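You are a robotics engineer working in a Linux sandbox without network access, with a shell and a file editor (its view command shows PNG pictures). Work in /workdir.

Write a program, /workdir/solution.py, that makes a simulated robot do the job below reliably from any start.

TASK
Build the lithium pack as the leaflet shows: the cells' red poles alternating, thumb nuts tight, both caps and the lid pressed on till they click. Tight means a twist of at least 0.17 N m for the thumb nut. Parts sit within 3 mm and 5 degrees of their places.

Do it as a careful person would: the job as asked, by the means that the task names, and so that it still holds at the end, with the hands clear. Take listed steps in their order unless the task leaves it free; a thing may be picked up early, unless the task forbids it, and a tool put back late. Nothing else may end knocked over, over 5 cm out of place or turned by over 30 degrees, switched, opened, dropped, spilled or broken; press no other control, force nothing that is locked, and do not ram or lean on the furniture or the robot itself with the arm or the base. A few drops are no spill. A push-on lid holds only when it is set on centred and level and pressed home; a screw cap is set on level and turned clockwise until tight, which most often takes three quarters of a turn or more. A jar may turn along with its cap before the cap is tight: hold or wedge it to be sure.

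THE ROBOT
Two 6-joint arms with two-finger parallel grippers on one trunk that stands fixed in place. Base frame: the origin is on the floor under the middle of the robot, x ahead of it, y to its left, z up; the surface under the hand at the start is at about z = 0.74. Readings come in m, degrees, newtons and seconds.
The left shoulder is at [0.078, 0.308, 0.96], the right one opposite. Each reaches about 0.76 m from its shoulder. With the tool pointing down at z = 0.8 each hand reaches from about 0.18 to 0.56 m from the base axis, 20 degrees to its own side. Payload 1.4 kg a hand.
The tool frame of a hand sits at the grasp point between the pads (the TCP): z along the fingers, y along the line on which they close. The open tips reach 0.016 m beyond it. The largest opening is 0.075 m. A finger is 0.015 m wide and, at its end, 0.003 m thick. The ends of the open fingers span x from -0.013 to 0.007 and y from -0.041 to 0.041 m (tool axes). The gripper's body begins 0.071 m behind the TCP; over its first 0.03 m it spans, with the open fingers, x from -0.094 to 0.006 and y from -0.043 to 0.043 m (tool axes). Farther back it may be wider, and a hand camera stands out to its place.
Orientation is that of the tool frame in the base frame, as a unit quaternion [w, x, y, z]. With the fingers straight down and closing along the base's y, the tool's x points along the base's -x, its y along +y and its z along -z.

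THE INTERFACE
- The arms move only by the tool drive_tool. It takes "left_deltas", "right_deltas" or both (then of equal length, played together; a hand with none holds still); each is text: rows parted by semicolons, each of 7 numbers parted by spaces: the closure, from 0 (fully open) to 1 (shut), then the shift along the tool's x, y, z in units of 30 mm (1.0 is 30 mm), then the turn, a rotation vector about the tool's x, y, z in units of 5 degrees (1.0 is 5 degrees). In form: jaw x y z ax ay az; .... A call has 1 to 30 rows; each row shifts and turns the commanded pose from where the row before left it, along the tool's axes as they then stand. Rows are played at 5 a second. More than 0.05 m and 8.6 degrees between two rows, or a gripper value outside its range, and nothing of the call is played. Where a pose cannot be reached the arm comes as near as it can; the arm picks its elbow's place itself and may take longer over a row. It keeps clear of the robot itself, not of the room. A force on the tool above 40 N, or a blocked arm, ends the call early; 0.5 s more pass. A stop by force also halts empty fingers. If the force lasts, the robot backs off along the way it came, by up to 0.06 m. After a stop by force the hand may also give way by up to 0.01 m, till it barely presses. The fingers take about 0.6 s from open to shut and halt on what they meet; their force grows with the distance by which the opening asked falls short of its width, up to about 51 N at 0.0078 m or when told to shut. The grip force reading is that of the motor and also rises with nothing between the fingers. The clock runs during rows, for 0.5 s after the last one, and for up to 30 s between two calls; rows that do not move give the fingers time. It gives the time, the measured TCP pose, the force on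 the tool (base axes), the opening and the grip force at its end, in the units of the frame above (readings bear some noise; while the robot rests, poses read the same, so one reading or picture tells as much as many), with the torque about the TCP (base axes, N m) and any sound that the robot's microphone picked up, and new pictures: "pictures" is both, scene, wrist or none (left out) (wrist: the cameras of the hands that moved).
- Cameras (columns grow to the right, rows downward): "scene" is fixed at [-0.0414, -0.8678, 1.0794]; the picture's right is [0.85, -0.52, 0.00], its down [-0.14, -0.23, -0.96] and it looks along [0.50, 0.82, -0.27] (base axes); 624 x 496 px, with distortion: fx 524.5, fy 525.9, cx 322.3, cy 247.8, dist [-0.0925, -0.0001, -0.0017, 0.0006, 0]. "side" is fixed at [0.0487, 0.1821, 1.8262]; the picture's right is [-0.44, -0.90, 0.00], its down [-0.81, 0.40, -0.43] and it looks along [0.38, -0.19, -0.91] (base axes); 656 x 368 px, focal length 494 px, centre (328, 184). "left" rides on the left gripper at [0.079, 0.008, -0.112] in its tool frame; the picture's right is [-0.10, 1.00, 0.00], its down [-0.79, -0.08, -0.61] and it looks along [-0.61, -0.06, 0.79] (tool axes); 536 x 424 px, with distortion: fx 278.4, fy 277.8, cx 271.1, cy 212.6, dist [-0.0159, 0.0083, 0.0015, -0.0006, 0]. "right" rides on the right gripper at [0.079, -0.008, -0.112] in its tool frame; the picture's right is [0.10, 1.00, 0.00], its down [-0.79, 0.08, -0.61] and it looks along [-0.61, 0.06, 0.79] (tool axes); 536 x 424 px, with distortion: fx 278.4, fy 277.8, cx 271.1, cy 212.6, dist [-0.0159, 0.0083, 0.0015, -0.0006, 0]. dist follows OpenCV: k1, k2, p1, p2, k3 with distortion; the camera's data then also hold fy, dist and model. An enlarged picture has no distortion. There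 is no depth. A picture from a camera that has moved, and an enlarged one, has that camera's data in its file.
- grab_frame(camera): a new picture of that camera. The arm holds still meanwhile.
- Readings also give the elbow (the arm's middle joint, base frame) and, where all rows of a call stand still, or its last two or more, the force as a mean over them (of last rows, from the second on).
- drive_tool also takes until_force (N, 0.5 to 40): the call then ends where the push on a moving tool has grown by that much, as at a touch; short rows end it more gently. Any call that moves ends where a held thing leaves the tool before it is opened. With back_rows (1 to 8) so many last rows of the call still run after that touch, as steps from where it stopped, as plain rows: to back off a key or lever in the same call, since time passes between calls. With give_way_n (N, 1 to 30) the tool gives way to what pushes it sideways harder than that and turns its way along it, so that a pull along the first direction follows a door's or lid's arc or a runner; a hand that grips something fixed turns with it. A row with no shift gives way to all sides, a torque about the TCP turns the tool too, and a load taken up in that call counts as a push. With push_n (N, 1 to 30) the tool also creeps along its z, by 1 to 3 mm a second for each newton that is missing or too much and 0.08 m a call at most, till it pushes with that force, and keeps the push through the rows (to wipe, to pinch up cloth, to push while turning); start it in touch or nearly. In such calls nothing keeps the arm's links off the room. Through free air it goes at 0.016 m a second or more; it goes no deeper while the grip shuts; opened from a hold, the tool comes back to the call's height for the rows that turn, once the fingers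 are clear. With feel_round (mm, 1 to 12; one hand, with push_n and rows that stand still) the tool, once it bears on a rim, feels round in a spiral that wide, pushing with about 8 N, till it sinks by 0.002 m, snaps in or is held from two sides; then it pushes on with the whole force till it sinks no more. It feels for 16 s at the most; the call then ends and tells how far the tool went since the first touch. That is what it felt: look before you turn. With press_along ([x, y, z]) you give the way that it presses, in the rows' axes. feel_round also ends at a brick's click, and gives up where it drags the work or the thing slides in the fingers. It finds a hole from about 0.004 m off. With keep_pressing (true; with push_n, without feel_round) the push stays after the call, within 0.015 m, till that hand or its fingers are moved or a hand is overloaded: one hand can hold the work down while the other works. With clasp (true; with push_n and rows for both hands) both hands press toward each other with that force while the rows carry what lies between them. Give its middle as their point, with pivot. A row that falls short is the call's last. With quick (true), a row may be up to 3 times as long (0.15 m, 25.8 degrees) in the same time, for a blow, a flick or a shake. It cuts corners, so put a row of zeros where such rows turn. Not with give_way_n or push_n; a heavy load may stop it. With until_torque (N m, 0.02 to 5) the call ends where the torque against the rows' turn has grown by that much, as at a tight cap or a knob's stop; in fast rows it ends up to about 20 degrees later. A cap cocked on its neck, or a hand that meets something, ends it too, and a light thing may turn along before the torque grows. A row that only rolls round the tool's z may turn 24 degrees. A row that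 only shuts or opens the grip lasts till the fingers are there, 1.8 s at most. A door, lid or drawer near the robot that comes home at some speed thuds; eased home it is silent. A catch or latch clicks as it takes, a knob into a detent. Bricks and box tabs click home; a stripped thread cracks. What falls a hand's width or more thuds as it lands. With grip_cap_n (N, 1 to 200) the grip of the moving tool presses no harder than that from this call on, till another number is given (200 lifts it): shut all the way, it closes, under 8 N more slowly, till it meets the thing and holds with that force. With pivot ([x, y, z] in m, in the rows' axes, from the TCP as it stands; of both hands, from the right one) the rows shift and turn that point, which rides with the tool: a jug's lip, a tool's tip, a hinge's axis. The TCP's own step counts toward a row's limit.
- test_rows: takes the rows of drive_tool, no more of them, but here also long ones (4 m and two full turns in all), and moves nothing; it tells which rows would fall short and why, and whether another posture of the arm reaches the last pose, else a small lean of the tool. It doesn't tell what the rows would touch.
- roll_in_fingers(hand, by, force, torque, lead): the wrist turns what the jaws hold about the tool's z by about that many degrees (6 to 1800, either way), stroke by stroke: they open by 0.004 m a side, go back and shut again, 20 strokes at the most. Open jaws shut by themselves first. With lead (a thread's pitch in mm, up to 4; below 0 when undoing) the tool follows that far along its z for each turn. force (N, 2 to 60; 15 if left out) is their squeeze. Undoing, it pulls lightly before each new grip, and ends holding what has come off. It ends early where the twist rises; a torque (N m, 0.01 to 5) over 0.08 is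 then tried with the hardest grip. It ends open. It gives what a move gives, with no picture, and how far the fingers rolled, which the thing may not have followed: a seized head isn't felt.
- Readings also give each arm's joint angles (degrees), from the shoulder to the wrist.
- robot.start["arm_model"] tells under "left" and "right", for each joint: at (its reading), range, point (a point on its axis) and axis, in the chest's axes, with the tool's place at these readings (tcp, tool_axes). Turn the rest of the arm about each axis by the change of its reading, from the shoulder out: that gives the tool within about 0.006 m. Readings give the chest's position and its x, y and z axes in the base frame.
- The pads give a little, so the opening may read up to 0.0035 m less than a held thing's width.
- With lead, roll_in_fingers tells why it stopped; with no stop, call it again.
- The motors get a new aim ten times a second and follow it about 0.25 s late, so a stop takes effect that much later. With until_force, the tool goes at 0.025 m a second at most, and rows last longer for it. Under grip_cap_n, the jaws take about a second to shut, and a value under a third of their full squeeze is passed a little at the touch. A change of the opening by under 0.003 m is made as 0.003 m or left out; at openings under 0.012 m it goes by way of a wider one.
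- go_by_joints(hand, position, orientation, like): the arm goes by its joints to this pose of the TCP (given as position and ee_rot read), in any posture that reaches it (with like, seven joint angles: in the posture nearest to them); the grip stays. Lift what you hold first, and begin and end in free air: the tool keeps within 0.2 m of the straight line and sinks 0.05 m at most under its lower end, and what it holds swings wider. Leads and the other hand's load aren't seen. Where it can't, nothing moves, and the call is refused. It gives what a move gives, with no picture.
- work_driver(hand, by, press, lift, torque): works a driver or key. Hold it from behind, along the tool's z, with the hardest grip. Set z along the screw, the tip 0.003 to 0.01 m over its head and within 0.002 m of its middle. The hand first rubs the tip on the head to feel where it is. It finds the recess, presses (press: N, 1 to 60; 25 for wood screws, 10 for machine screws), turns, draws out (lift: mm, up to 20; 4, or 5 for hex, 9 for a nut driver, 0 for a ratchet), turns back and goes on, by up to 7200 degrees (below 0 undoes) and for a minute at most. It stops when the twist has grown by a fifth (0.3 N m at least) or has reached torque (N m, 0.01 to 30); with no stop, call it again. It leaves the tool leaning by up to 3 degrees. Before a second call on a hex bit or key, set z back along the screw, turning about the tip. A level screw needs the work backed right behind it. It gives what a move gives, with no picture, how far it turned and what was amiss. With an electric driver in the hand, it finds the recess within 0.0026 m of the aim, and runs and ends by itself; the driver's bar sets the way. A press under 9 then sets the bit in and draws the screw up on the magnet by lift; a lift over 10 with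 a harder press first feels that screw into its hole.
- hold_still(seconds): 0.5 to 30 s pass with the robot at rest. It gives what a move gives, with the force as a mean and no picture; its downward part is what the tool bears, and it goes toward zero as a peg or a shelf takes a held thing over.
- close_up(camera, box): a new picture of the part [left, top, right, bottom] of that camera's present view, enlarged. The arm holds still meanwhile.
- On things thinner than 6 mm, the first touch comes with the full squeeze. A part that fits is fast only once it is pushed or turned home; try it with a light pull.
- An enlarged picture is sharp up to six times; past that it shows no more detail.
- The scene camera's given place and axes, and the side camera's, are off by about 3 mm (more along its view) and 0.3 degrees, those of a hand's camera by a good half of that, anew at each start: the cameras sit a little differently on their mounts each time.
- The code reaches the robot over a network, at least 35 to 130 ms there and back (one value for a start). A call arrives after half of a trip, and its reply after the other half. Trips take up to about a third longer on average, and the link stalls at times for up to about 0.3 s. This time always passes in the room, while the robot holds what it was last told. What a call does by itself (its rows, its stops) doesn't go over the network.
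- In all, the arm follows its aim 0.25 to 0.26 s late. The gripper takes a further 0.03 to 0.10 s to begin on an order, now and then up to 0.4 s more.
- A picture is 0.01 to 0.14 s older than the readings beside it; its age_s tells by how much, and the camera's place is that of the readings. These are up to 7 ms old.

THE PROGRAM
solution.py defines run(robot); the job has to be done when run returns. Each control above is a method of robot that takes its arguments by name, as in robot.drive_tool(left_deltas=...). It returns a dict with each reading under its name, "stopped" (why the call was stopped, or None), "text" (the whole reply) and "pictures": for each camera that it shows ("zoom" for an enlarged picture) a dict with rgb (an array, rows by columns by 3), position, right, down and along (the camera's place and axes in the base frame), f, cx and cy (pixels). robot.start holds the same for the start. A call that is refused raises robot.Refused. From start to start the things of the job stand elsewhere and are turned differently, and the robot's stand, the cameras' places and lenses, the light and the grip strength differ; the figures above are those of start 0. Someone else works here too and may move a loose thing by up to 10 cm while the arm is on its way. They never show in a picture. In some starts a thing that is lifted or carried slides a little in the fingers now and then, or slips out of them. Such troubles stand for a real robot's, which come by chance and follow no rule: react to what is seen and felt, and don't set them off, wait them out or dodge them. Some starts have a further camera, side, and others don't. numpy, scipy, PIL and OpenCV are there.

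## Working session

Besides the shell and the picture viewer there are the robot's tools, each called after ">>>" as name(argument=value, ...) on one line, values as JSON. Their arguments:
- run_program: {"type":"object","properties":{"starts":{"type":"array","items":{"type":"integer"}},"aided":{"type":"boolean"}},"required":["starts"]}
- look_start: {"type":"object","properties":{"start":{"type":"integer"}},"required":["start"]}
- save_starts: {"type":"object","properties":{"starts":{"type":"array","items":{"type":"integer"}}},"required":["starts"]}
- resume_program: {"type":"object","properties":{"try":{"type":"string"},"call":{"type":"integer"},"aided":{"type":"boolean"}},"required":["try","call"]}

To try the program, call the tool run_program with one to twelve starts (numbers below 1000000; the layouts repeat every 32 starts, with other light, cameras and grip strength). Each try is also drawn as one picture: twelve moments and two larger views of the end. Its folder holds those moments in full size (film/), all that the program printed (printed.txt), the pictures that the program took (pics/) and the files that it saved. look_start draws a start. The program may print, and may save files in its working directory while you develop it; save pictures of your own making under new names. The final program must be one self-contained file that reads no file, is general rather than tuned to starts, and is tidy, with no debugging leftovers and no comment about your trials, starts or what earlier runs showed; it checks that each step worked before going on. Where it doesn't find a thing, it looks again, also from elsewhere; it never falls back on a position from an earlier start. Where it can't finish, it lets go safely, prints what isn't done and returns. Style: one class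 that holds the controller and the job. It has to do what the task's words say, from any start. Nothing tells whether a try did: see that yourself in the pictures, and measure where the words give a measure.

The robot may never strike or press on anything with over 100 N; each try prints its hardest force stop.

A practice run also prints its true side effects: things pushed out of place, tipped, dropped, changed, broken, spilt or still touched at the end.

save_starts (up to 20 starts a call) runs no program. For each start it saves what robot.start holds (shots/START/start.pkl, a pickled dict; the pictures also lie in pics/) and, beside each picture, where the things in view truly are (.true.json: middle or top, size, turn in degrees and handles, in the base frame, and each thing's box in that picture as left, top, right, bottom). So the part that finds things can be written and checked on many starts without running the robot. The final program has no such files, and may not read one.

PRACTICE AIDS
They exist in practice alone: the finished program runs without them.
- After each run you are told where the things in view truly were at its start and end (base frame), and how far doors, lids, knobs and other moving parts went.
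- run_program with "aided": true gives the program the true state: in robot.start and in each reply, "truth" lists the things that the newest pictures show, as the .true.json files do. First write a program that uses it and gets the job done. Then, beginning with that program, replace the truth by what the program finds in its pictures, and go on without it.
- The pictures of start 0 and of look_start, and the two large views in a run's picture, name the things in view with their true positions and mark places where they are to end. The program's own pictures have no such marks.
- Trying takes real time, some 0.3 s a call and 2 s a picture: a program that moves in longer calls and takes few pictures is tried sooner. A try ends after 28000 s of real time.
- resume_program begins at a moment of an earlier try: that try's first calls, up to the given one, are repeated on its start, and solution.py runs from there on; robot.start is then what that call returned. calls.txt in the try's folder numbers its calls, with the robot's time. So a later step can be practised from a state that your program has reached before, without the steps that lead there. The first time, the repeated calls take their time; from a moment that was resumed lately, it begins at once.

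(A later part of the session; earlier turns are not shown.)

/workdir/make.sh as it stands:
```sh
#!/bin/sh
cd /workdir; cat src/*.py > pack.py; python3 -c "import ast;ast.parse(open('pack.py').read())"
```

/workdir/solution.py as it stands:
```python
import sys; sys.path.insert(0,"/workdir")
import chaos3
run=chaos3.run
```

```bash
cd /workdir; cat src/10_head.py src/20_colour.py src/90_run.py; python3 -m pyflakes pack.py 2>&1 | head; awk '{ if (length($0)>150) c++ } END {print c, "lines over 150"}' pack.py; grep -n "print(\|open(\|pickle\|truth" pack.py
```

```text
"""Builds the lithium pack of the leaflet, guided by the two hand cameras.

Every part has a solid model that is fitted to the edges in the pictures.  One Kalman
filter holds the parts' poses together with the arms' errors (joint offsets, sag, camera
mounts), so each picture tells both where the parts are and where the hand truly is.
The job is a list of transfers: choose a hand and a grasp, look, pick, line up, set down, check.
"""
from itertools import islice, product
from operator import attrgetter
from types import SimpleNamespace as Record

import cv2
import numpy as np
from numpy.linalg import inv, norm, solve, svd
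from scipy.spatial.transform import Rotation

MM, DEG = 0.001, np.pi / 180
TABLE = 0.74
X, Y, Z = np.eye(3)


# ---------------------------------------------------------------- rigid motions

def rigid(shift=(0, 0, 0), turn=(0, 0, 0)):
    """4x4 poses from shifts and rotation vectors."""
    shift, turn = np.broadcast_arrays(np.asarray(shift, float), np.asarray(turn, float))
    pose = np.zeros(shift.shape[:-1] + (4, 4))
    pose[..., :3, :3] = Rotation.from_rotvec(turn.reshape(-1, 3).copy()).as_matrix().reshape(shift.shape + (3,))
    pose[..., :3, 3], pose[..., 3, 3] = shift, 1
    return pose


def motion(step):
    return rigid(step[..., :3], step[..., 3:])


def twist(pose):
    """Shift and rotation vector of a pose; the inverse of motion()."""
    return np.r_[pose[:3, 3], Rotation.from_matrix(pose[:3, :3]).as_rotvec()]


def adjoint(pose):
    """Carries a small motion from a pose's own axes over to its parent's."""
    axes = pose[:3, :3]
    return np.block([[axes, np.cross(pose[:3, 3], axes.T).T], [0 * axes, axes]])


def apply(pose, points):
    return points @ np.swapaxes(pose[..., :3, :3], -1, -2) + pose[..., None, :3, 3]


def planar(x, y, z=0.0, yaw=0.0):
    return rigid(np.stack(np.broadcast_arrays(x, y, z), -1), np.multiply.outer(yaw, Z))


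def heading(pose):
    return np.arctan2(pose[..., 1, 0], pose[..., 0, 0])


def raised(pose, height):
    return rigid(height * Z) @ pose


def blend(first, last, shares):
    """Poses on the straight way between two."""
    return first @ motion(np.multiply.outer(shares, twist(inv(first) @ last)))


def scatter(*sigmas):
    """A covariance from six standard deviations, in mm and degrees."""
    return np.diag(np.square(np.array(sigmas) * np.repeat([MM, DEG], 3)))


def own_axes(pose, spread):
    """Turns a covariance from the room's axes to those of a pose."""
    axes = np.kron(np.eye(2), pose[:3, :3])
    return axes.T @ spread @ axes


# ---------------------------------------------------------------- the arm

DOWN = rigid(turn=np.pi * Y)
LINKS = [((0, 0, 0), Z), ((0.02, 0, 0), Y), ((0, 0, 0.264), Y), ((0.245, 0, 0.06), Y),
         ((0, 0, -0.074), X), ((0, 0, 0), Z)]
AXES = np.array([axis for _, axis in LINKS])
FLANGE = DOWN @ rigid((0.044, 0, 0.1663))
LIMITS = np.array([[-140, -80, -62, -178, -80, -118], [140, 118, 85, -2, 80, 118]]) * DEG
FARTHEST_AIMS = np.array([[-143, -83, -70, -178, -83, -117.7], [143, 118, 88, -2, 83, 117.7]]) * DEG
STIFFNESS = np.array([80, 75, 70, 15, 11, 11])


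def chain(base, joints):
    """The frames of the six joints and, last, of the tool."""
    frames = [rigid(base)]
    for k, (shift, axis) in enumerate(LINKS):
        frames.append(frames[-1] @ rigid(shift, joints[..., k, None] * axis))
    return np.stack(frames[1:] + [frames[-1] @ FLANGE], -3)


def joints_for(base, pose):
    """Joint angles for a tool pose; they leave LIMITS where it is out of reach."""
    wrist = pose @ inv(FLANGE)
    x, y, z = np.moveaxis(wrist[..., :3, 3] - base, -1, 0)
    swing = np.arctan2(y, x)
    ahead = np.cos(swing)[..., None] * wrist[..., 0, :3] + np.sin(swing)[..., None] * wrist[..., 1, :3]
    aside = np.cos(swing)[..., None] * wrist[..., 1, :3] - np.sin(swing)[..., None] * wrist[..., 0, :3]
    pitch = np.arctan2(ahead[..., 2], wrist[..., 2, 2])
    upper, fore, drop = norm(LINKS[2][0]), norm(LINKS[3][0]), norm(LINKS[4][0])
    out, up = np.hypot(x, y) - LINKS[1][0][0] + drop * np.sin(pitch), z + drop * np.cos(pitch)
    span = np.hypot(out, up)
    shoulder = np.arctan2(out, up) - np.arccos(np.clip((upper**2 + span**2 - fore**2) / (2 * upper * span), -1, 1))
    elbow = (np.arccos(np.clip((span**2 - upper**2 - fore**2) / (2 * upper * fore), -1, 1))
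             - np.arctan2(LINKS[3][0][0], LINKS[3][0][2]))
    return np.stack([swing, shoulder, elbow, pitch - shoulder - elbow, -np.arcsin(np.clip(aside[..., 2], -1, 1)),
                     np.arctan2(aside[..., 0], aside[..., 1])], -1)


def leeway(joints):
    """How far the nearest joint is from its end."""
    return np.minimum(joints - LIMITS[0], LIMITS[1] - joints).min(-1)


def torques(frames, point, weight):
    """What a weight at a point puts on each joint."""
    axes = (frames[..., :6, :3, :3] @ AXES[..., None])[..., 0]
    return -weight * np.cross(axes, point[..., None, :] - frames[..., :6, :3, 3])[..., 2]


def own_torques(frames):
    """What the arm's own weight puts on each joint."""
    at = frames[..., :3, 3]
    lumps = [((at[..., 1, :] + at[..., 2, :]) / 2, 8.8, 1), ((at[..., 2, :] + at[..., 3, :]) / 2, 6.9, 2),
             (at[..., 4, :] + 0.04 * frames[..., 4, :3, 0], 4.9, 3), (at[..., 5, :] - 0.065 * frames[..., 5, :3, 2], 8.8, 5)]
    return sum(torques(frames, point, weight) * (np.arange(6) <= last) for point, weight, last in lumps)


# ---------------------------------------------------------------- colours

# Paints as mixtures over (log red/green, log blue/green, log brightness), relative to the table: mean, spread.
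COLOURS = {
    "table": [(0.00, 0.00, 0.00, 0.022, 0.03, 0.19), (0.04, -0.04, -0.32, 0.025, 0.035, 0.23)],
    "blue": [(-0.06, 0.21, -0.08, 0.04, 0.045, 0.2), (-0.18, 0.37, -0.17, 0.06, 0.06, 0.26), (-0.37, 0.53, -0.19, 0.08, 0.07, 0.26)],
    "red": [(0.35, 0.11, 0.08, 0.12, 0.035, 0.16), (0.85, 0.12, -0.05, 0.2, 0.05, 0.18), (0.70, 0.00, -0.53, 0.16, 0.05, 0.2)],
    "dark": [(0.02, 0.01, -1.25, 0.03, 0.05, 0.26), (-0.02, 0.12, -0.86, 0.03, 0.045, 0.27), (-0.02, 0.13, -0.45, 0.03, 0.04, 0.2)],
    "yellow": [(0.17, -0.55, -0.29, 0.05, 0.08, 0.23), (0.15, -0.38, -0.35, 0.035, 0.07, 0.23), (0.03, -0.31, 0.05, 0.035, 0.08, 0.19)],
    "brown": [(0.36, -0.20, -0.28, 0.06, 0.035, 0.27), (0.47, -0.25, -0.54, 0.06, 0.04, 0.2), (0.20, -0.16, -0.25, 0.04, 0.045, 0.3)],
    "orange": [(0.62, -0.47, -0.19, 0.05, 0.06, 0.28), (0.53, -0.39, 0.04, 0.05, 0.07, 0.18)],
    "white": [(-0.04, 0.10, 0.25, 0.022, 0.03, 0.17), (0.00, 0.09, -0.12, 0.03, 0.03, 0.22)],
    "green": [(-0.18, 0.02, -0.61, 0.05, 0.06, 0.28), (-0.59, 0.02, -0.41, 0.14, 0.04, 0.2), (-0.44, -0.04, -0.81, 0.15, 0.04, 0.18)],
}
COLOURS["hole"] = COLOURS["dark"]
PAINTS = list(COLOURS)
LEVELS, DIMMEST, BRIGHTEST = 64, np.log(0.08), np.log(2.4)


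def colour_table():
    """For each quantised colour, how well each paint explains it (0 to 1)."""
    level = DIMMEST + (np.arange(LEVELS, dtype=np.float32) + 0.5) / LEVELS * (BRIGHTEST - DIMMEST)
    red, green, blue = (axis.ravel() for axis in np.meshgrid(level, level, level, indexing="ij"))
    features = np.c_[red - green, blue - green, np.maximum(np.maximum(red, green), blue)].astype(np.float32)
    odds = np.zeros((len(features), len(PAINTS)), np.float32)
    for k, paint in enumerate(PAINTS):
        for mean, spread in np.float32(COLOURS[paint]).reshape(-1, 2, 3):
            odds[:, k] += (1 + np.square((features - mean) / spread).sum(1) / 5) ** -4 / spread.prod()
    return (odds / (odds.max(1, keepdims=True) + 1)) ** 0.7


LIKENESS = colour_table()


def shades(rgb, table_colour):
    """Each pixel's row in LIKENESS."""
    level = np.log(np.arange(256)[:, None] / table_colour + np.exp(DIMMEST))
    level = np.clip((level - DIMMEST) / (BRIGHTEST - DIMMEST) * LEVELS, 0, LEVELS - 1).astype(np.int32)
    smooth = cv2.GaussianBlur(rgb, (0, 0), 0.7)
    return (level[smooth[..., 0], 0] * LEVELS + level[smooth[..., 1], 1]) * LEVELS + level[smooth[..., 2], 2]




def run(robot):
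    PackBuilder(robot).build()
python3.13: No module named pyflakes
2 lines over 150
363:def footprint(kind, poses):
371:    (middle, edges), (other_middle, other_edges) = footprint(kind, poses), footprint(other_kind, other_pose)
1048:        middle = planar(*footprint(thing.kind, view.hand.camera @ fit.pose)[0], TABLE, np.arange(40) * 9 * DEG)
1437:        middle, edges = footprint(kind, poses)
2063:            print(f"Stopped, as {error}. Not done:", ", ".join(seat.name for seat in self.seats if not seat.done))
2067:            print(f"The hands are not clear, as {error}.")
```

```bash
cd /workdir; cat > unused.py <<'EOF'
import ast,collections
t=ast.parse(open('pack.py').read())
defs=collections.Counter(); uses=collections.Counter()
for n in ast.walk(t):
    if isinstance(n,ast.FunctionDef): defs[n.name]+=1
    if isinstance(n,ast.Name):
        (defs if isinstance(n.ctx,ast.Store) else uses)[n.id]+=1
    if isinstance(n,ast.Attribute) and isinstance(n.ctx,ast.Load): uses[n.attr]+=1
    if isinstance(n,(ast.Import,ast.ImportFrom)):
        for a in n.names: defs[(a.asname or a.name).split('.')[0]]+=1
print([d for d in defs if not uses[d]])
print([n.name for n in ast.walk(t) if isinstance(n,ast.ClassDef)])
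EOF
python3 unused.py; grep -n "^\s*#\|  # " pack.py | cut -c1-170
```

```text
['run', '__init__', '_']
['PackBuilder']
22:# ---------------------------------------------------------------- rigid motions
80:# ---------------------------------------------------------------- the arm
137:# ---------------------------------------------------------------- colours
139:# Paints as mixtures over (log red/green, log blue/green, log brightness), relative to the table: mean, spread.
179:# ---------------------------------------------------------------- shapes (mm; origin under the middle)
298:# How a kind is first spotted: its telling paints, the place of that patch and the patch's radius.
304:# What stands in the way of a hand: boxes of length, width, foot, top, x and y.
319:# How high a fallen part lies on other things; on the case it is the lid.
376:# ---------------------------------------------------------------- the pack, and how its parts are gripped
381:# The leaflet's steps: kind, and x, y, z (mm) and yaw in the case.  The marks are on its -y wall, with + at the -x end.
470:# Newtons: the squeeze of the fingers, and their push on a thing that they drag.
476:# ---------------------------------------------------------------- pictures
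604:# ---------------------------------------------------------------- the controller and the job
607:# How a thing may have moved unseen: in the fingers (which keep a round one aligned), on another thing, on the table.
615:# Viewpoints of the left hand (x, y, z, yaw, outward tilt); the right hand's are mirrored.
662:    # ------------------------------------------------------------ the filter
780:    # ------------------------------------------------------------ seeing
1188:    # ------------------------------------------------------------ moving
1369:    # ------------------------------------------------------------ planning
1635:    # ------------------------------------------------------------ looking again
1696:    # ------------------------------------------------------------ taking and putting
1734:            # If the hand moved while it shut, the thing may or may not have come along.
1890:    # ------------------------------------------------------------ the job
```

```bash
cd /workdir; rm -rf src_v9; cp -r src src_v9; ./make.sh; cp pack.py solution.py; python3 -c "import solution"; md5sum solution.py
```

```text
a0a4aa4e902b940586cea84e6e271114  solution.py
```

>>> run_program(starts=[172,173,174,175,176,177,178,179,180,181,182,183])

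```text
start 172: the program ran to its end; ended at 1592 s after 1053 calls; force stops 0; side effects: none; picture: runs/046_start172/film.png
truly, at the start (base frame, m): cell case middle [0.463, 0.06, 0.774], turned 131.0 degrees; lithium cell middle [0.592, 0.318, 0.798], turned 3.0 degrees; lithium cell middle [0.31, 0.305, 0.798], turned -24.0 degrees; lithium cell middle [0.29, 0.419, 0.798], turned -163.0 degrees; lithium cell middle [0.288, 0.151, 0.798], turned 1.0 degrees; air spacer middle [0.46, 0.383, 0.779], turned -69.0 degrees; air spacer middle [0.479, 0.331, 0.779], turned -69.0 degrees; air spacer middle [0.499, 0.28, 0.779], turned -69.0 degrees; bus bar middle [0.35, -0.302, 0.747], turned 3.0 degrees; bus bar middle [0.529, -0.429, 0.747], turned -37.0 degrees; bus bar middle [0.352, -0.374, 0.747], turned 104.0 degrees; thumb nut middle [0.27, 0.007, 0.752], turned -127.0 degrees; thumb nut middle [0.445, -0.169, 0.752], turned -47.0 degrees; thumb nut middle [0.242, 0.072, 0.752], turned -41.0 degrees; thumb nut middle [0.254, -0.427, 0.752], turned -160.0 degrees; thumb nut middle [0.26, -0.241, 0.752], turned -177.0 degrees
truly, at the end (base frame, m): cell case middle [0.348, 0.075, 0.774], turned 108.0 degrees; lithium cell middle [0.325, 0.146, 0.803], turned -72.0 degrees; lithium cell middle [0.341, 0.098, 0.803], turned 108.0 degrees; lithium cell middle [0.356, 0.051, 0.803], turned -72.0 degrees; lithium cell middle [0.372, 0.003, 0.803], turned 108.0 degrees; air spacer middle [0.364, 0.028, 0.776], turned -72.0 degrees; air spacer middle [0.348, 0.075, 0.776], turned -72.0 degrees; air spacer middle [0.333, 0.122, 0.776], turned -72.0 degrees; bus bar middle [0.309, 0.114, 0.857], turned 109.0 degrees; bus bar middle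 [0.372, 0.082, 0.857], turned -73.0 degrees; bus bar middle [0.34, 0.018, 0.857], turned 109.0 degrees; thumb nut middle [0.348, -0.004, 0.864], turned -159.0 degrees; thumb nut middle [0.317, 0.091, 0.864], turned -143.0 degrees; thumb nut middle [0.332, 0.044, 0.864], turned -76.0 degrees; thumb nut middle [0.301, 0.139, 0.864], turned 64.0 degrees; thumb nut middle [0.364, 0.107, 0.864], turned -106.0 degrees

start 173: the program ran to its end; ended at 5881 s after 3171 calls; force stops 0; side effects: pack cell3 on the floor; picture: runs/046_start173/film.png
truly, at the start (base frame, m): cell case middle [0.531, -0.104, 0.774], turned 173.0 degrees; lithium cell middle [0.43, 0.08, 0.798], turned -66.0 degrees; lithium cell middle [0.396, 0.244, 0.798], turned -24.0 degrees; lithium cell middle [0.423, 0.457, 0.798], turned 42.0 degrees; lithium cell middle [0.32, 0.074, 0.798], turned 92.0 degrees; air spacer middle [0.612, 0.286, 0.779], turned -93.0 degrees; air spacer middle [0.609, 0.231, 0.779], turned -93.0 degrees; air spacer middle [0.606, 0.176, 0.779], turned -93.0 degrees; bus bar middle [0.315, -0.157, 0.747], turned 44.0 degrees; bus bar middle [0.386, -0.408, 0.747], turned 44.0 degrees; bus bar middle [0.428, -0.581, 0.747], turned -30.0 degrees; thumb nut middle [0.37, -0.042, 0.752], turned -178.0 degrees; thumb nut middle [0.361, -0.322, 0.752], turned 59.0 degrees; thumb nut middle [0.439, -0.524, 0.752], turned 65.0 degrees; thumb nut middle [0.391, -0.12, 0.752], turned -66.0 degrees; thumb nut middle [0.282, -0.282, 0.752], turned 62.0 degrees
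truly, at the end (base frame, m): cell case middle [0.368, -0.105, 0.774], turned -179.0 degrees; lithium cell middle [0.295, -0.106, 0.803], turned 1.0 degrees; lithium cell middle [0.343, -0.105, 0.803], turned -179.0 degrees; lithium cell middle [0.394, -0.104, 0.803], turned 1.0 degrees; lithium cell middle [0.185, 0.216, 0.018], turned 130.0 degrees; air spacer middle [0.319, -0.106, 0.776], turned -179.0 degrees; air spacer middle [0.369, -0.105, 0.776], turned -179.0 degrees; air spacer middle [0.418, -0.104, 0.776], turned -179.0 degrees; bus bar middle [0.327, -0.236, 0.747], turned 98.0 degrees; bus bar middle [0.386, -0.408, 0.747], turned 44.0 degrees; bus bar middle [0.428, -0.581, 0.747], turned -30.0 degrees; thumb nut middle [0.514, 0.094, 0.752], turned 18.0 degrees; thumb nut middle [0.361, -0.322, 0.752], turned 59.0 degrees; thumb nut middle [0.439, -0.524, 0.752], turned 65.0 degrees; thumb nut middle [0.373, -0.218, 0.752], turned 80.0 degrees; thumb nut middle [0.282, -0.282, 0.752], turned 62.0 degrees
Stopped, as a part is missing or out of reach. Not done: cell at (75, 0), bar at (-50, 25), bar at (0, -25), bar at (50, 25), nut at (-75, 25), nut at (-25, 25), nut at (-25, -25), nut at (25, -25), nut at (25, 25), nut at (75, 25), red cap at (-75, -25), black cap at (75, -25), lid at (0, 0)

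start 174: the program ran to its end; ended at 1562 s after 979 calls; force stops 0; side effects: none; picture: runs/046_start174/film.png
truly, at the start (base frame, m): cell case middle [0.472, 0.033, 0.774], turned 115.0 degrees; lithium cell middle [0.441, 0.443, 0.798], turned 0.0 degrees; lithium cell middle [0.262, 0.43, 0.798], turned -146.0 degrees; lithium cell middle [0.365, 0.24, 0.798], turned 62.0 degrees; lithium cell middle [0.335, 0.138, 0.798], turned 162.0 degrees; air spacer middle [0.495, 0.328, 0.779], turned -79.0 degrees; air spacer middle [0.505, 0.274, 0.779], turned -79.0 degrees; air spacer middle [0.516, 0.22, 0.779], turned -79.0 degrees; bus bar middle [0.403, -0.347, 0.747], turned -125.0 degrees; bus bar middle [0.341, -0.137, 0.747], turned -16.0 degrees; bus bar middle [0.268, -0.422, 0.747], turned 83.0 degrees; thumb nut middle [0.25, -0.184, 0.752], turned 144.0 degrees; thumb nut middle [0.559, -0.113, 0.752], turned 85.0 degrees; thumb nut middle [0.579, -0.17, 0.752], turned -9.0 degrees; thumb nut middle [0.393, -0.266, 0.752], turned 20.0 degrees; thumb nut middle [0.434, -0.189, 0.752], turned -32.0 degrees
truly, at the end (base frame, m): cell case middle [0.341, 0.02, 0.774], turned 116.0 degrees; lithium cell middle [0.33, 0.042, 0.803], turned 116.0 degrees; lithium cell middle [0.374, -0.047, 0.803], turned 117.0 degrees; lithium cell middle [0.308, 0.087, 0.803], turned -64.0 degrees; lithium cell middle [0.352, -0.003, 0.803], turned -64.0 degrees; air spacer middle [0.341, 0.02, 0.776], turned 116.0 degrees; air spacer middle [0.363, -0.024, 0.776], turned 116.0 degrees; air spacer middle [0.319, 0.065, 0.776], turned 116.0 degrees; bus bar middle [0.341, -0.036, 0.857], turned -63.0 degrees; bus bar middle [0.295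, 0.053, 0.857], turned 116.0 degrees; bus bar middle [0.362, 0.03, 0.857], turned 116.0 degrees; thumb nut middle [0.374, 0.009, 0.864], turned 10.0 degrees; thumb nut middle [0.352, 0.054, 0.864], turned 51.0 degrees; thumb nut middle [0.307, 0.032, 0.864], turned -55.0 degrees; thumb nut middle [0.329, -0.013, 0.864], turned 171.0 degrees; thumb nut middle [0.285, 0.077, 0.864], turned -146.0 degrees

start 175: the program ran to its end; ended at 1774 s after 1224 calls; force stops 0; side effects: none; picture: runs/046_start175/film.png
truly, at the start (base frame, m): cell case middle [0.507, 0.024, 0.774], turned 60.0 degrees; lithium cell middle [0.435, 0.284, 0.798], turned -175.0 degrees; lithium cell middle [0.496, 0.188, 0.798], turned 78.0 degrees; lithium cell middle [0.373, 0.425, 0.798], turned 75.0 degrees; lithium cell middle [0.367, 0.183, 0.798], turned -12.0 degrees; air spacer middle [0.632, 0.393, 0.779], turned -107.0 degrees; air spacer middle [0.616, 0.34, 0.779], turned -107.0 degrees; air spacer middle [0.599, 0.288, 0.779], turned -107.0 degrees; bus bar middle [0.36, -0.172, 0.747], turned 25.0 degrees; bus bar middle [0.439, -0.364, 0.747], turned 142.0 degrees; bus bar middle [0.631, -0.164, 0.747], turned 83.0 degrees; thumb nut middle [0.36, -0.004, 0.752], turned 58.0 degrees; thumb nut middle [0.591, -0.439, 0.752], turned -97.0 degrees; thumb nut middle [0.496, -0.162, 0.752], turned 40.0 degrees; thumb nut middle [0.643, -0.086, 0.752], turned 75.0 degrees; thumb nut middle [0.376, 0.046, 0.752], turned 149.0 degrees
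truly, at the end (base frame, m): cell case middle [0.375, -0.08, 0.774], turned 90.0 degrees; lithium cell middle [0.376, -0.104, 0.803], turned -90.0 degrees; lithium cell middle [0.375, -0.056, 0.803], turned 91.0 degrees; lithium cell middle [0.375, -0.005, 0.803], turned -90.0 degrees; lithium cell middle [0.376, -0.154, 0.803], turned 91.0 degrees; air spacer middle [0.375, -0.03, 0.776], turned -90.0 degrees; air spacer middle [0.375, -0.13, 0.776], turned -90.0 degrees; air spacer middle [0.375, -0.08, 0.776], turned -89.0 degrees; bus bar middle [0.402, -0.08, 0.857], turned 90.0 degrees; bus bar middle [0.35, -0.03, 0.857], turned 92.0 degrees; thumb nut middle [0.35, -0.005, 0.864], turned 128.0 degrees; thumb nut middle [0.35, -0.105, 0.864], turned 178.0 degrees; thumb nut middle [0.35, -0.055, 0.864], turned 84.0 degrees; thumb nut middle [0.4, -0.055, 0.864], turned -7.0 degrees; thumb nut middle [0.351, -0.155, 0.864], turned 49.0 degrees; red terminal cap middle [0.401, -0.155, 0.861], turned -138.0 degrees

start 176: the program ran to its end; ended at 1682 s after 1026 calls; force stops 0; side effects: none; picture: runs/046_start176/film.png
truly, at the start (base frame, m): cell case middle [0.448, -0.11, 0.774], turned -86.0 degrees; lithium cell middle [0.598, -0.026, 0.798], turned 117.0 degrees; lithium cell middle [0.694, 0.192, 0.798], turned -28.0 degrees; lithium cell middle [0.367, 0.063, 0.798], turned -135.0 degrees; lithium cell middle [0.332, 0.298, 0.798], turned 139.0 degrees; air spacer middle [0.552, 0.232, 0.779], turned -111.0 degrees; air spacer middle [0.533, 0.181, 0.779], turned -111.0 degrees; air spacer middle [0.513, 0.13, 0.779], turned -111.0 degrees; bus bar middle [0.334, -0.133, 0.747], turned -146.0 degrees; bus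 bar middle [0.522, -0.252, 0.747], turned -172.0 degrees; bus bar middle [0.379, -0.421, 0.747], turned -76.0 degrees; thumb nut middle [0.353, -0.604, 0.752], turned 63.0 degrees; thumb nut middle [0.336, -0.034, 0.752], turned -113.0 degrees; thumb nut middle [0.293, -0.315, 0.752], turned 74.0 degrees; thumb nut middle [0.278, -0.362, 0.752], turned -174.0 degrees; thumb nut middle [0.439, -0.554, 0.752], turned -65.0 degrees
truly, at the end (base frame, m): cell case middle [0.331, -0.11, 0.774], turned -85.0 degrees; lithium cell middle [0.329, -0.084, 0.803], turned 95.0 degrees; lithium cell middle [0.337, -0.185, 0.803], turned 95.0 degrees; lithium cell middle [0.325, -0.035, 0.803], turned -85.0 degrees; lithium cell middle [0.332, -0.136, 0.803], turned -86.0 degrees; air spacer middle [0.335, -0.16, 0.776], turned 95.0 degrees; air spacer middle [0.33, -0.11, 0.776], turned -86.0 degrees; air spacer middle [0.326, -0.06, 0.776], turned -85.0 degrees; bus bar middle [0.305, -0.112, 0.857], turned -86.0 degrees; bus bar middle [0.351, -0.058, 0.857], turned 94.0 degrees; bus bar middle [0.36, -0.158, 0.857], turned -84.0 degrees; thumb nut middle [0.349, -0.033, 0.864], turned -163.0 degrees; thumb nut middle [0.361, -0.183, 0.864], turned -64.0 degrees; thumb nut middle [0.357, -0.133, 0.864], turned -158.0 degrees; thumb nut middle [0.308, -0.137, 0.864], turned -46.0 degrees; thumb nut middle [0.304, -0.087, 0.864], turned 65.0 degrees

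start 177: the program ran to its end; ended at 1558 s after 908 calls; force stops 0; side effects: none; picture: runs/046_start177/film.png
truly, at the start (base frame, m): cell case middle [0.453, -0.071, 0.774], turned -106.0 degrees; lithium cell middle [0.308, 0.137, 0.798], turned 19.0 degrees; lithium cell middle [0.413, 0.424, 0.798], turned 92.0 degrees; lithium cell middle [0.355, 0.217, 0.798], turned -92.0 degrees; lithium cell middle [0.41, 0.332, 0.798], turned 143.0 degrees; air spacer middle [0.533, 0.319, 0.779], turned -91.0 degrees; air spacer middle [0.532, 0.264, 0.779], turned -91.0 degrees; air spacer middle [0.53, 0.209, 0.779], turned -91.0 degrees; bus bar middle [0.396, -0.225, 0.747], turned 158.0 degrees; bus bar middle [0.534, -0.335, 0.747], turned 104.0 degrees; bus bar middle [0.499, -0.591, 0.747], turned 85.0 degrees; thumb nut middle [0.289, 0.04, 0.752], turned 5.0 degrees; thumb nut middle [0.573, -0.003, 0.752], turned -35.0 degrees; thumb nut middle [0.286, -0.385, 0.752], turned 151.0 degrees; thumb nut middle [0.453, -0.492, 0.752], turned 37.0 degrees; thumb nut middle [0.332, -0.172, 0.752], turned 112.0 degrees
truly, at the end (base frame, m): cell case middle [0.338, 0.002, 0.774], turned -98.0 degrees; lithium cell middle [0.335, -0.023, 0.803], turned -98.0 degrees; lithium cell middle [0.328, -0.073, 0.803], turned 82.0 degrees; lithium cell middle [0.349, 0.076, 0.803], turned -98.0 degrees; lithium cell middle [0.342, 0.026, 0.803], turned 82.0 degrees; air spacer middle [0.346, 0.051, 0.776], turned -98.0 degrees; air spacer middle [0.338, 0.002, 0.776], turned -98.0 degrees; air spacer middle [0.332, -0.048, 0.776], turned -98.0 degrees; bus bar middle [0.314, 0.005, 0.857], turned 82.0 degrees; bus bar middle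 [0.37, 0.047, 0.857], turned 83.0 degrees; bus bar middle [0.357, -0.051, 0.857], turned 82.0 degrees; thumb nut middle [0.373, 0.073, 0.864], turned -132.0 degrees; thumb nut middle [0.353, -0.076, 0.864], turned -129.0 degrees; thumb nut middle [0.317, 0.03, 0.864], turned -61.0 degrees; thumb nut middle [0.31, -0.019, 0.864], turned 159.0 degrees; thumb nut middle [0.36, -0.026, 0.864], turned -128.0 degrees

start 178: the program ran to its end; ended at 1709 s after 1052 calls; force stops 0; side effects: none; picture: runs/046_start178/film.png
truly, at the start (base frame, m): cell case middle [0.551, 0.082, 0.774], turned -8.0 degrees; lithium cell middle [0.551, 0.461, 0.798], turned 124.0 degrees; lithium cell middle [0.409, 0.486, 0.798], turned 50.0 degrees; lithium cell middle [0.474, 0.275, 0.798], turned -169.0 degrees; lithium cell middle [0.395, 0.389, 0.798], turned -66.0 degrees; air spacer middle [0.608, 0.322, 0.779], turned -91.0 degrees; air spacer middle [0.607, 0.267, 0.779], turned -91.0 degrees; air spacer middle [0.606, 0.212, 0.779], turned -91.0 degrees; bus bar middle [0.363, 0.008, 0.747], turned -179.0 degrees; bus bar middle [0.564, -0.188, 0.747], turned 35.0 degrees; bus bar middle [0.431, -0.419, 0.747], turned -164.0 degrees; thumb nut middle [0.513, -0.543, 0.752], turned 13.0 degrees; thumb nut middle [0.42, -0.514, 0.752], turned 46.0 degrees; thumb nut middle [0.455, -0.093, 0.752], turned -134.0 degrees; thumb nut middle [0.526, -0.248, 0.752], turned -104.0 degrees; thumb nut middle [0.581, -0.112, 0.752], turned -1.0 degrees
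truly, at the end (base frame, m): cell case middle [0.388, 0.155, 0.774], turned -83.0 degrees; lithium cell middle [0.397, 0.08, 0.803], turned 96.0 degrees; lithium cell middle [0.385, 0.179, 0.803], turned 97.0 degrees; lithium cell middle [0.391, 0.13, 0.803], turned -84.0 degrees; lithium cell middle [0.38, 0.23, 0.803], turned -83.0 degrees; air spacer middle [0.382, 0.205, 0.776], turned -84.0 degrees; air spacer middle [0.389, 0.155, 0.776], turned -83.0 degrees; air spacer middle [0.394, 0.105, 0.776], turned -84.0 degrees; bus bar middle [0.406, 0.207, 0.857], turned 96.0 degrees; bus bar middle [0.364, 0.151, 0.857], turned 97.0 degrees; bus bar middle [0.418, 0.107, 0.857], turned -83.0 degrees; thumb nut middle [0.416, 0.133, 0.864], turned 116.0 degrees; thumb nut middle [0.366, 0.127, 0.864], turned -59.0 degrees; thumb nut middle [0.404, 0.232, 0.864], turned 133.0 degrees; thumb nut middle [0.41, 0.182, 0.864], turned 135.0 degrees; thumb nut middle [0.36, 0.177, 0.864], turned 147.0 degrees

start 179: the program ran to its end; ended at 1615 s after 1071 calls; force stops 0; side effects: none; picture: runs/046_start179/film.png
truly, at the start (base frame, m): cell case middle [0.375, -0.011, 0.774], turned -100.0 degrees; lithium cell middle [0.542, 0.066, 0.798], turned 92.0 degrees; lithium cell middle [0.366, 0.27, 0.798], turned -5.0 degrees; lithium cell middle [0.576, 0.374, 0.798], turned -34.0 degrees; lithium cell middle [0.444, 0.437, 0.798], turned 41.0 degrees; air spacer middle [0.51, 0.273, 0.779], turned -85.0 degrees; air spacer middle [0.515, 0.219, 0.779], turned -85.0 degrees; air spacer middle [0.521, 0.164, 0.779], turned -85.0 degrees; bus bar middle [0.521, -0.18, 0.747], turned 82.0 degrees; bus bar middle [0.356, -0.315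, 0.747], turned -86.0 degrees; bus bar middle [0.44, -0.385, 0.747], turned -128.0 degrees; thumb nut middle [0.529, -0.088, 0.752], turned 123.0 degrees; thumb nut middle [0.362, -0.39, 0.752], turned -49.0 degrees; thumb nut middle [0.572, -0.169, 0.752], turned 153.0 degrees; thumb nut middle [0.373, -0.224, 0.752], turned 58.0 degrees; thumb nut middle [0.414, -0.176, 0.752], turned 132.0 degrees
truly, at the end (base frame, m): cell case middle [0.381, 0.001, 0.774], turned -92.0 degrees; lithium cell middle [0.379, -0.075, 0.803], turned 88.0 degrees; lithium cell middle [0.384, 0.075, 0.803], turned -92.0 degrees; lithium cell middle [0.382, 0.025, 0.803], turned 88.0 degrees; lithium cell middle [0.38, -0.023, 0.803], turned -92.0 degrees; air spacer middle [0.379, -0.049, 0.776], turned -92.0 degrees; air spacer middle [0.382, 0.05, 0.776], turned -92.0 degrees; air spacer middle [0.381, 0.001, 0.776], turned -92.0 degrees; bus bar middle [0.407, 0.05, 0.857], turned 89.0 degrees; bus bar middle [0.404, -0.05, 0.857], turned -91.0 degrees; bus bar middle [0.356, 0.002, 0.857], turned -93.0 degrees; thumb nut middle [0.407, 0.025, 0.864], turned -7.0 degrees; thumb nut middle [0.357, 0.027, 0.864], turned 106.0 degrees; thumb nut middle [0.404, -0.075, 0.864], turned 82.0 degrees; thumb nut middle [0.355, -0.023, 0.864], turned -156.0 degrees; thumb nut middle [0.405, -0.025, 0.864], turned -72.0 degrees

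start 180: the program ran to its end; ended at 1887 s after 1244 calls; force stops 0; side effects: none; picture: runs/046_start180/film.png
truly, at the start (base frame, m): cell case middle [0.438, -0.081, 0.774], turned -100.0 degrees; lithium cell middle [0.368, 0.098, 0.798], turned -157.0 degrees; lithium cell middle [0.583, -0.083, 0.798], turned 74.0 degrees; lithium cell middle [0.574, 0.018, 0.798], turned -173.0 degrees; lithium cell middle [0.374, 0.233, 0.798], turned -31.0 degrees; air spacer middle [0.596, 0.221, 0.779], turned -94.0 degrees; air spacer middle [0.592, 0.167, 0.779], turned -94.0 degrees; air spacer middle [0.588, 0.112, 0.779], turned -94.0 degrees; bus bar middle [0.291, -0.473, 0.747], turned 10.0 degrees; bus bar middle [0.5, -0.643, 0.747], turned 106.0 degrees; bus bar middle [0.625, -0.449, 0.747], turned 123.0 degrees; thumb nut middle [0.54, -0.176, 0.752], turned 10.0 degrees; thumb nut middle [0.304, -0.096, 0.752], turned -130.0 degrees; thumb nut middle [0.641, -0.202, 0.752], turned 44.0 degrees; thumb nut middle [0.354, -0.631, 0.752], turned -20.0 degrees; thumb nut middle [0.364, -0.465, 0.752], turned 1.0 degrees
truly, at the end (base frame, m): cell case middle [0.318, -0.08, 0.774], turned -93.0 degrees; lithium cell middle [0.317, -0.106, 0.803], turned -93.0 degrees; lithium cell middle [0.319, -0.055, 0.803], turned 87.0 degrees; lithium cell middle [0.314, -0.155, 0.803], turned 87.0 degrees; lithium cell middle [0.322, -0.006, 0.803], turned -93.0 degrees; air spacer middle [0.321, -0.03, 0.776], turned -93.0 degrees; air spacer middle [0.318, -0.08, 0.776], turned -93.0 degrees; air spacer middle [0.315, -0.13, 0.776], turned 87.0 degrees; bus bar middle [0.346, -0.031, 0.857], turned 87.0 degrees; bus bar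 middle [0.294, -0.079, 0.857], turned 86.0 degrees; bus bar middle [0.34, -0.132, 0.857], turned 88.0 degrees; thumb nut middle [0.294, -0.054, 0.864], turned -60.0 degrees; thumb nut middle [0.291, -0.104, 0.864], turned -143.0 degrees; thumb nut middle [0.341, -0.106, 0.864], turned -50.0 degrees; thumb nut middle [0.339, -0.156, 0.864], turned 102.0 degrees; thumb nut middle [0.344, -0.056, 0.864], turned 127.0 degrees

start 181: the program ran to its end; ended at 1676 s after 1157 calls; force stops 0; side effects: none; picture: runs/046_start181/film.png
truly, at the start (base frame, m): cell case middle [0.515, -0.108, 0.774], turned -92.0 degrees; lithium cell middle [0.405, 0.211, 0.798], turned 89.0 degrees; lithium cell middle [0.399, -0.031, 0.798], turned 61.0 degrees; lithium cell middle [0.451, 0.362, 0.798], turned -98.0 degrees; lithium cell middle [0.402, 0.062, 0.798], turned -85.0 degrees; air spacer middle [0.582, 0.2, 0.779], turned -95.0 degrees; air spacer middle [0.578, 0.145, 0.779], turned -95.0 degrees; air spacer middle [0.574, 0.091, 0.779], turned -95.0 degrees; bus bar middle [0.373, -0.15, 0.747], turned -125.0 degrees; bus bar middle [0.576, -0.255, 0.747], turned -172.0 degrees; bus bar middle [0.351, -0.639, 0.747], turned -121.0 degrees; thumb nut middle [0.422, -0.397, 0.752], turned -176.0 degrees; thumb nut middle [0.613, -0.203, 0.752], turned 102.0 degrees; thumb nut middle [0.609, -0.009, 0.752], turned 62.0 degrees; thumb nut middle [0.674, -0.282, 0.752], turned -17.0 degrees; thumb nut middle [0.413, -0.562, 0.752], turned 121.0 degrees
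truly, at the end (base frame, m): cell case middle [0.366, -0.093, 0.774], turned -93.0 degrees; lithium cell middle [0.367, -0.069, 0.803], turned 87.0 degrees; lithium cell middle [0.362, -0.169, 0.803], turned 88.0 degrees; lithium cell middle [0.369, -0.019, 0.803], turned -93.0 degrees; lithium cell middle [0.364, -0.119, 0.803], turned -93.0 degrees; air spacer middle [0.368, -0.044, 0.776], turned -93.0 degrees; air spacer middle [0.365, -0.094, 0.776], turned -93.0 degrees; air spacer middle [0.363, -0.143, 0.776], turned -93.0 degrees; bus bar middle [0.34, -0.092, 0.857], turned -94.0 degrees; bus bar middle [0.393, -0.045, 0.857], turned 88.0 degrees; bus bar middle [0.387, -0.144, 0.857], turned -93.0 degrees; thumb nut middle [0.392, -0.07, 0.864], turned -47.0 degrees; thumb nut middle [0.339, -0.117, 0.864], turned -161.0 degrees; thumb nut middle [0.389, -0.12, 0.864], turned 22.0 degrees; thumb nut middle [0.387, -0.17, 0.864], turned 28.0 degrees; thumb nut middle [0.394, -0.02, 0.864], turned -85.0 degrees

start 182: the program ran to its end; ended at 1668 s after 1055 calls; force stops 0; side effects: none; picture: runs/046_start182/film.png
truly, at the start (base frame, m): cell case middle [0.548, 0.042, 0.774], turned -98.0 degrees; lithium cell middle [0.289, 0.345, 0.798], turned -5.0 degrees; lithium cell middle [0.437, 0.224, 0.798], turned 16.0 degrees; lithium cell middle [0.408, 0.45, 0.798], turned -78.0 degrees; lithium cell middle [0.298, 0.123, 0.798], turned -14.0 degrees; air spacer middle [0.557, 0.377, 0.779], turned -74.0 degrees; air spacer middle [0.573, 0.324, 0.779], turned -74.0 degrees; air spacer middle [0.588, 0.271, 0.779], turned -74.0 degrees; bus bar middle [0.322, -0.378, 0.747], turned 148.0 degrees; bus bar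 middle [0.427, 0.117, 0.747], turned -48.0 degrees; bus bar middle [0.448, -0.371, 0.747], turned -89.0 degrees; thumb nut middle [0.33, -0.186, 0.752], turned -110.0 degrees; thumb nut middle [0.558, -0.127, 0.752], turned -127.0 degrees; thumb nut middle [0.468, -0.128, 0.752], turned 18.0 degrees; thumb nut middle [0.366, -0.255, 0.752], turned -39.0 degrees; thumb nut middle [0.314, -0.254, 0.752], turned 136.0 degrees
truly, at the end (base frame, m): cell case middle [0.384, 0.044, 0.774], turned -114.0 degrees; lithium cell middle [0.375, 0.021, 0.803], turned -114.0 degrees; lithium cell middle [0.394, 0.066, 0.803], turned 66.0 degrees; lithium cell middle [0.415, 0.112, 0.803], turned -114.0 degrees; lithium cell middle [0.354, -0.025, 0.803], turned 67.0 degrees; air spacer middle [0.404, 0.089, 0.776], turned -114.0 degrees; air spacer middle [0.384, 0.043, 0.776], turned -114.0 degrees; air spacer middle [0.364, -0.003, 0.776], turned -113.0 degrees; bus bar middle [0.361, 0.053, 0.857], turned -113.0 degrees; bus bar middle [0.428, 0.079, 0.857], turned 66.0 degrees; bus bar middle [0.386, -0.012, 0.857], turned -114.0 degrees; thumb nut middle [0.417, 0.056, 0.864], turned -5.0 degrees; thumb nut middle [0.377, -0.035, 0.864], turned 10.0 degrees; thumb nut middle [0.351, 0.031, 0.864], turned 151.0 degrees; thumb nut middle [0.371, 0.076, 0.864], turned 166.0 degrees; thumb nut middle [0.437, 0.102, 0.864], turned -8.0 degrees

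start 183: the program ran to its end; ended at 1582 s after 962 calls; force stops 0; side effects: none; picture: runs/046_start183/film.png
truly, at the start (base frame, m): cell case middle [0.463, 0.072, 0.774], turned -88.0 degrees; lithium cell middle [0.348, 0.001, 0.798], turned 136.0 degrees; lithium cell middle [0.411, 0.238, 0.798], turned 56.0 degrees; lithium cell middle [0.603, 0.169, 0.798], turned -118.0 degrees; lithium cell middle [0.334, 0.412, 0.798], turned -73.0 degrees; air spacer middle [0.576, 0.38, 0.779], turned -101.0 degrees; air spacer middle [0.566, 0.326, 0.779], turned -101.0 degrees; air spacer middle [0.556, 0.272, 0.779], turned -101.0 degrees; bus bar middle [0.6, -0.084, 0.747], turned -149.0 degrees; bus bar middle [0.468, -0.184, 0.747], turned 174.0 degrees; bus bar middle [0.412, -0.364, 0.747], turned -103.0 degrees; thumb nut middle [0.582, 0.074, 0.752], turned 145.0 degrees; thumb nut middle [0.39, -0.072, 0.752], turned 42.0 degrees; thumb nut middle [0.375, -0.206, 0.752], turned 55.0 degrees; thumb nut middle [0.315, -0.413, 0.752], turned -153.0 degrees; thumb nut middle [0.296, -0.35, 0.752], turned 31.0 degrees
truly, at the end (base frame, m): cell case middle [0.328, 0.01, 0.774], turned -89.0 degrees; lithium cell middle [0.33, -0.064, 0.803], turned 91.0 degrees; lithium cell middle [0.327, 0.034, 0.803], turned 92.0 degrees; lithium cell middle [0.328, -0.016, 0.803], turned -88.0 degrees; lithium cell middle [0.326, 0.084, 0.803], turned -89.0 degrees; air spacer middle [0.328, -0.04, 0.776], turned -89.0 degrees; air spacer middle [0.328, 0.01, 0.776], turned -88.0 degrees; air spacer middle [0.326, 0.06, 0.776], turned -89.0 degrees; bus bar middle [0.353, -0.04, 0.857], turned -88.0 degrees; bus bar middle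 [0.302, 0.008, 0.857], turned 91.0 degrees; bus bar middle [0.351, 0.06, 0.857], turned -89.0 degrees; thumb nut middle [0.355, -0.065, 0.864], turned -3.0 degrees; thumb nut middle [0.351, 0.085, 0.864], turned 147.0 degrees; thumb nut middle [0.303, -0.016, 0.864], turned -156.0 degrees; thumb nut middle [0.302, 0.034, 0.864], turned -23.0 degrees; thumb nut middle [0.352, 0.035, 0.864], turned -171.0 degrees
```

```bash
cd /workdir; for k in 172 173 174 175 176 177 178 179 180 181 182 183; do d=runs/046_start$k; echo $k calls $(wc -l < $d/calls.txt) closeups $(grep -c close_up $d/calls.txt) printed: $(cut -c1-80 $d/printed.txt | head -3); done; cat sheet2.py; grep -n close_up runs/046_start173/calls.txt | head -20
```

```text
172 calls 1053 closeups 1 printed:
173 calls 3171 closeups 4 printed: Stopped, as a part is missing or out of reach. Not done: cell at (75, 0), bar at
174 calls 979 closeups 1 printed:
175 calls 1224 closeups 1 printed:
176 calls 1026 closeups 2 printed:
177 calls 908 closeups 0 printed:
178 calls 1052 closeups 0 printed:
179 calls 1071 closeups 0 printed:
180 calls 1244 closeups 0 printed:
181 calls 1157 closeups 1 printed:
182 calls 1055 closeups 1 printed:
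183 calls 962 closeups 0 printed:
"""pictures round the first close-up of each episode"""
import sys,glob,cv2,numpy as np
n=lambda f:int(f.split('/')[-1].split('_')[0])
rows=[]
for r in sys.argv[1:]:
    P=sorted(glob.glob(f'runs/{r}/pics/*.png'),key=n); last=-99
    for i,f in enumerate(P):
        if 'zoom' in f:
            if i-last>8:
                T=[]
                for g in P[i-5:i+1]:
                    im=cv2.resize(cv2.resize(cv2.imread(g),(536,424))[:340],None,fx=.52,fy=.52,interpolation=cv2.INTER_AREA); cv2.putText(im,r[-3:]+' '+g.split('/')[-1][:-4],(3,12),0,0.45,(0,255,255),1); T.append(im)
                rows.append(np.hstack(T))
            last=i
cv2.imwrite('tmp/a.png',np.vstack(rows)); print(len(rows))
603:603 965.0 s close_up
2288:2288 4171.4 s close_up
2297:2297 4187.4 s close_up
2407:2407 4412.9 s close_up
```

```bash
cd /workdir; python3 sheet2.py 046_start173 046_start172 046_start174 046_start175 046_start176 046_start181 046_start182; cp tmp/a.png tmp/drops.png; ls runs/046_start174/film | head -20; python3 - <<'EOF'
import glob,cv2,numpy as np
n=lambda f:int(f.split('/')[-1].split('_')[0])
T=[]
for k in range(172,184):
    P=sorted(glob.glob(f'/workdir/runs/046_start{k}/pics/*.png'),key=n)
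    im=cv2.resize(cv2.imread(P[-1]),(536,424)); cv2.putText(im,f'{k} '+P[-1].split('/')[-1],(3,20),0,0.7,(0,255,255),2); T.append(cv2.resize(im,None,fx=.85,fy=.85,interpolation=cv2.INTER_AREA))
cv2.imwrite('/workdir/tmp/last.png',np.vstack([np.hstack(T[i:i+4]) for i in range(0,12,4)]))
EOF
```

```text
10
00_0s.png
01_67s.png
02_106s.png
03_177s.png
04_246s.png
05_389s.png
06_537s.png
07_779s.png
08_918s.png
09_1130s.png
10_1323s.png
11_1562s.png
```

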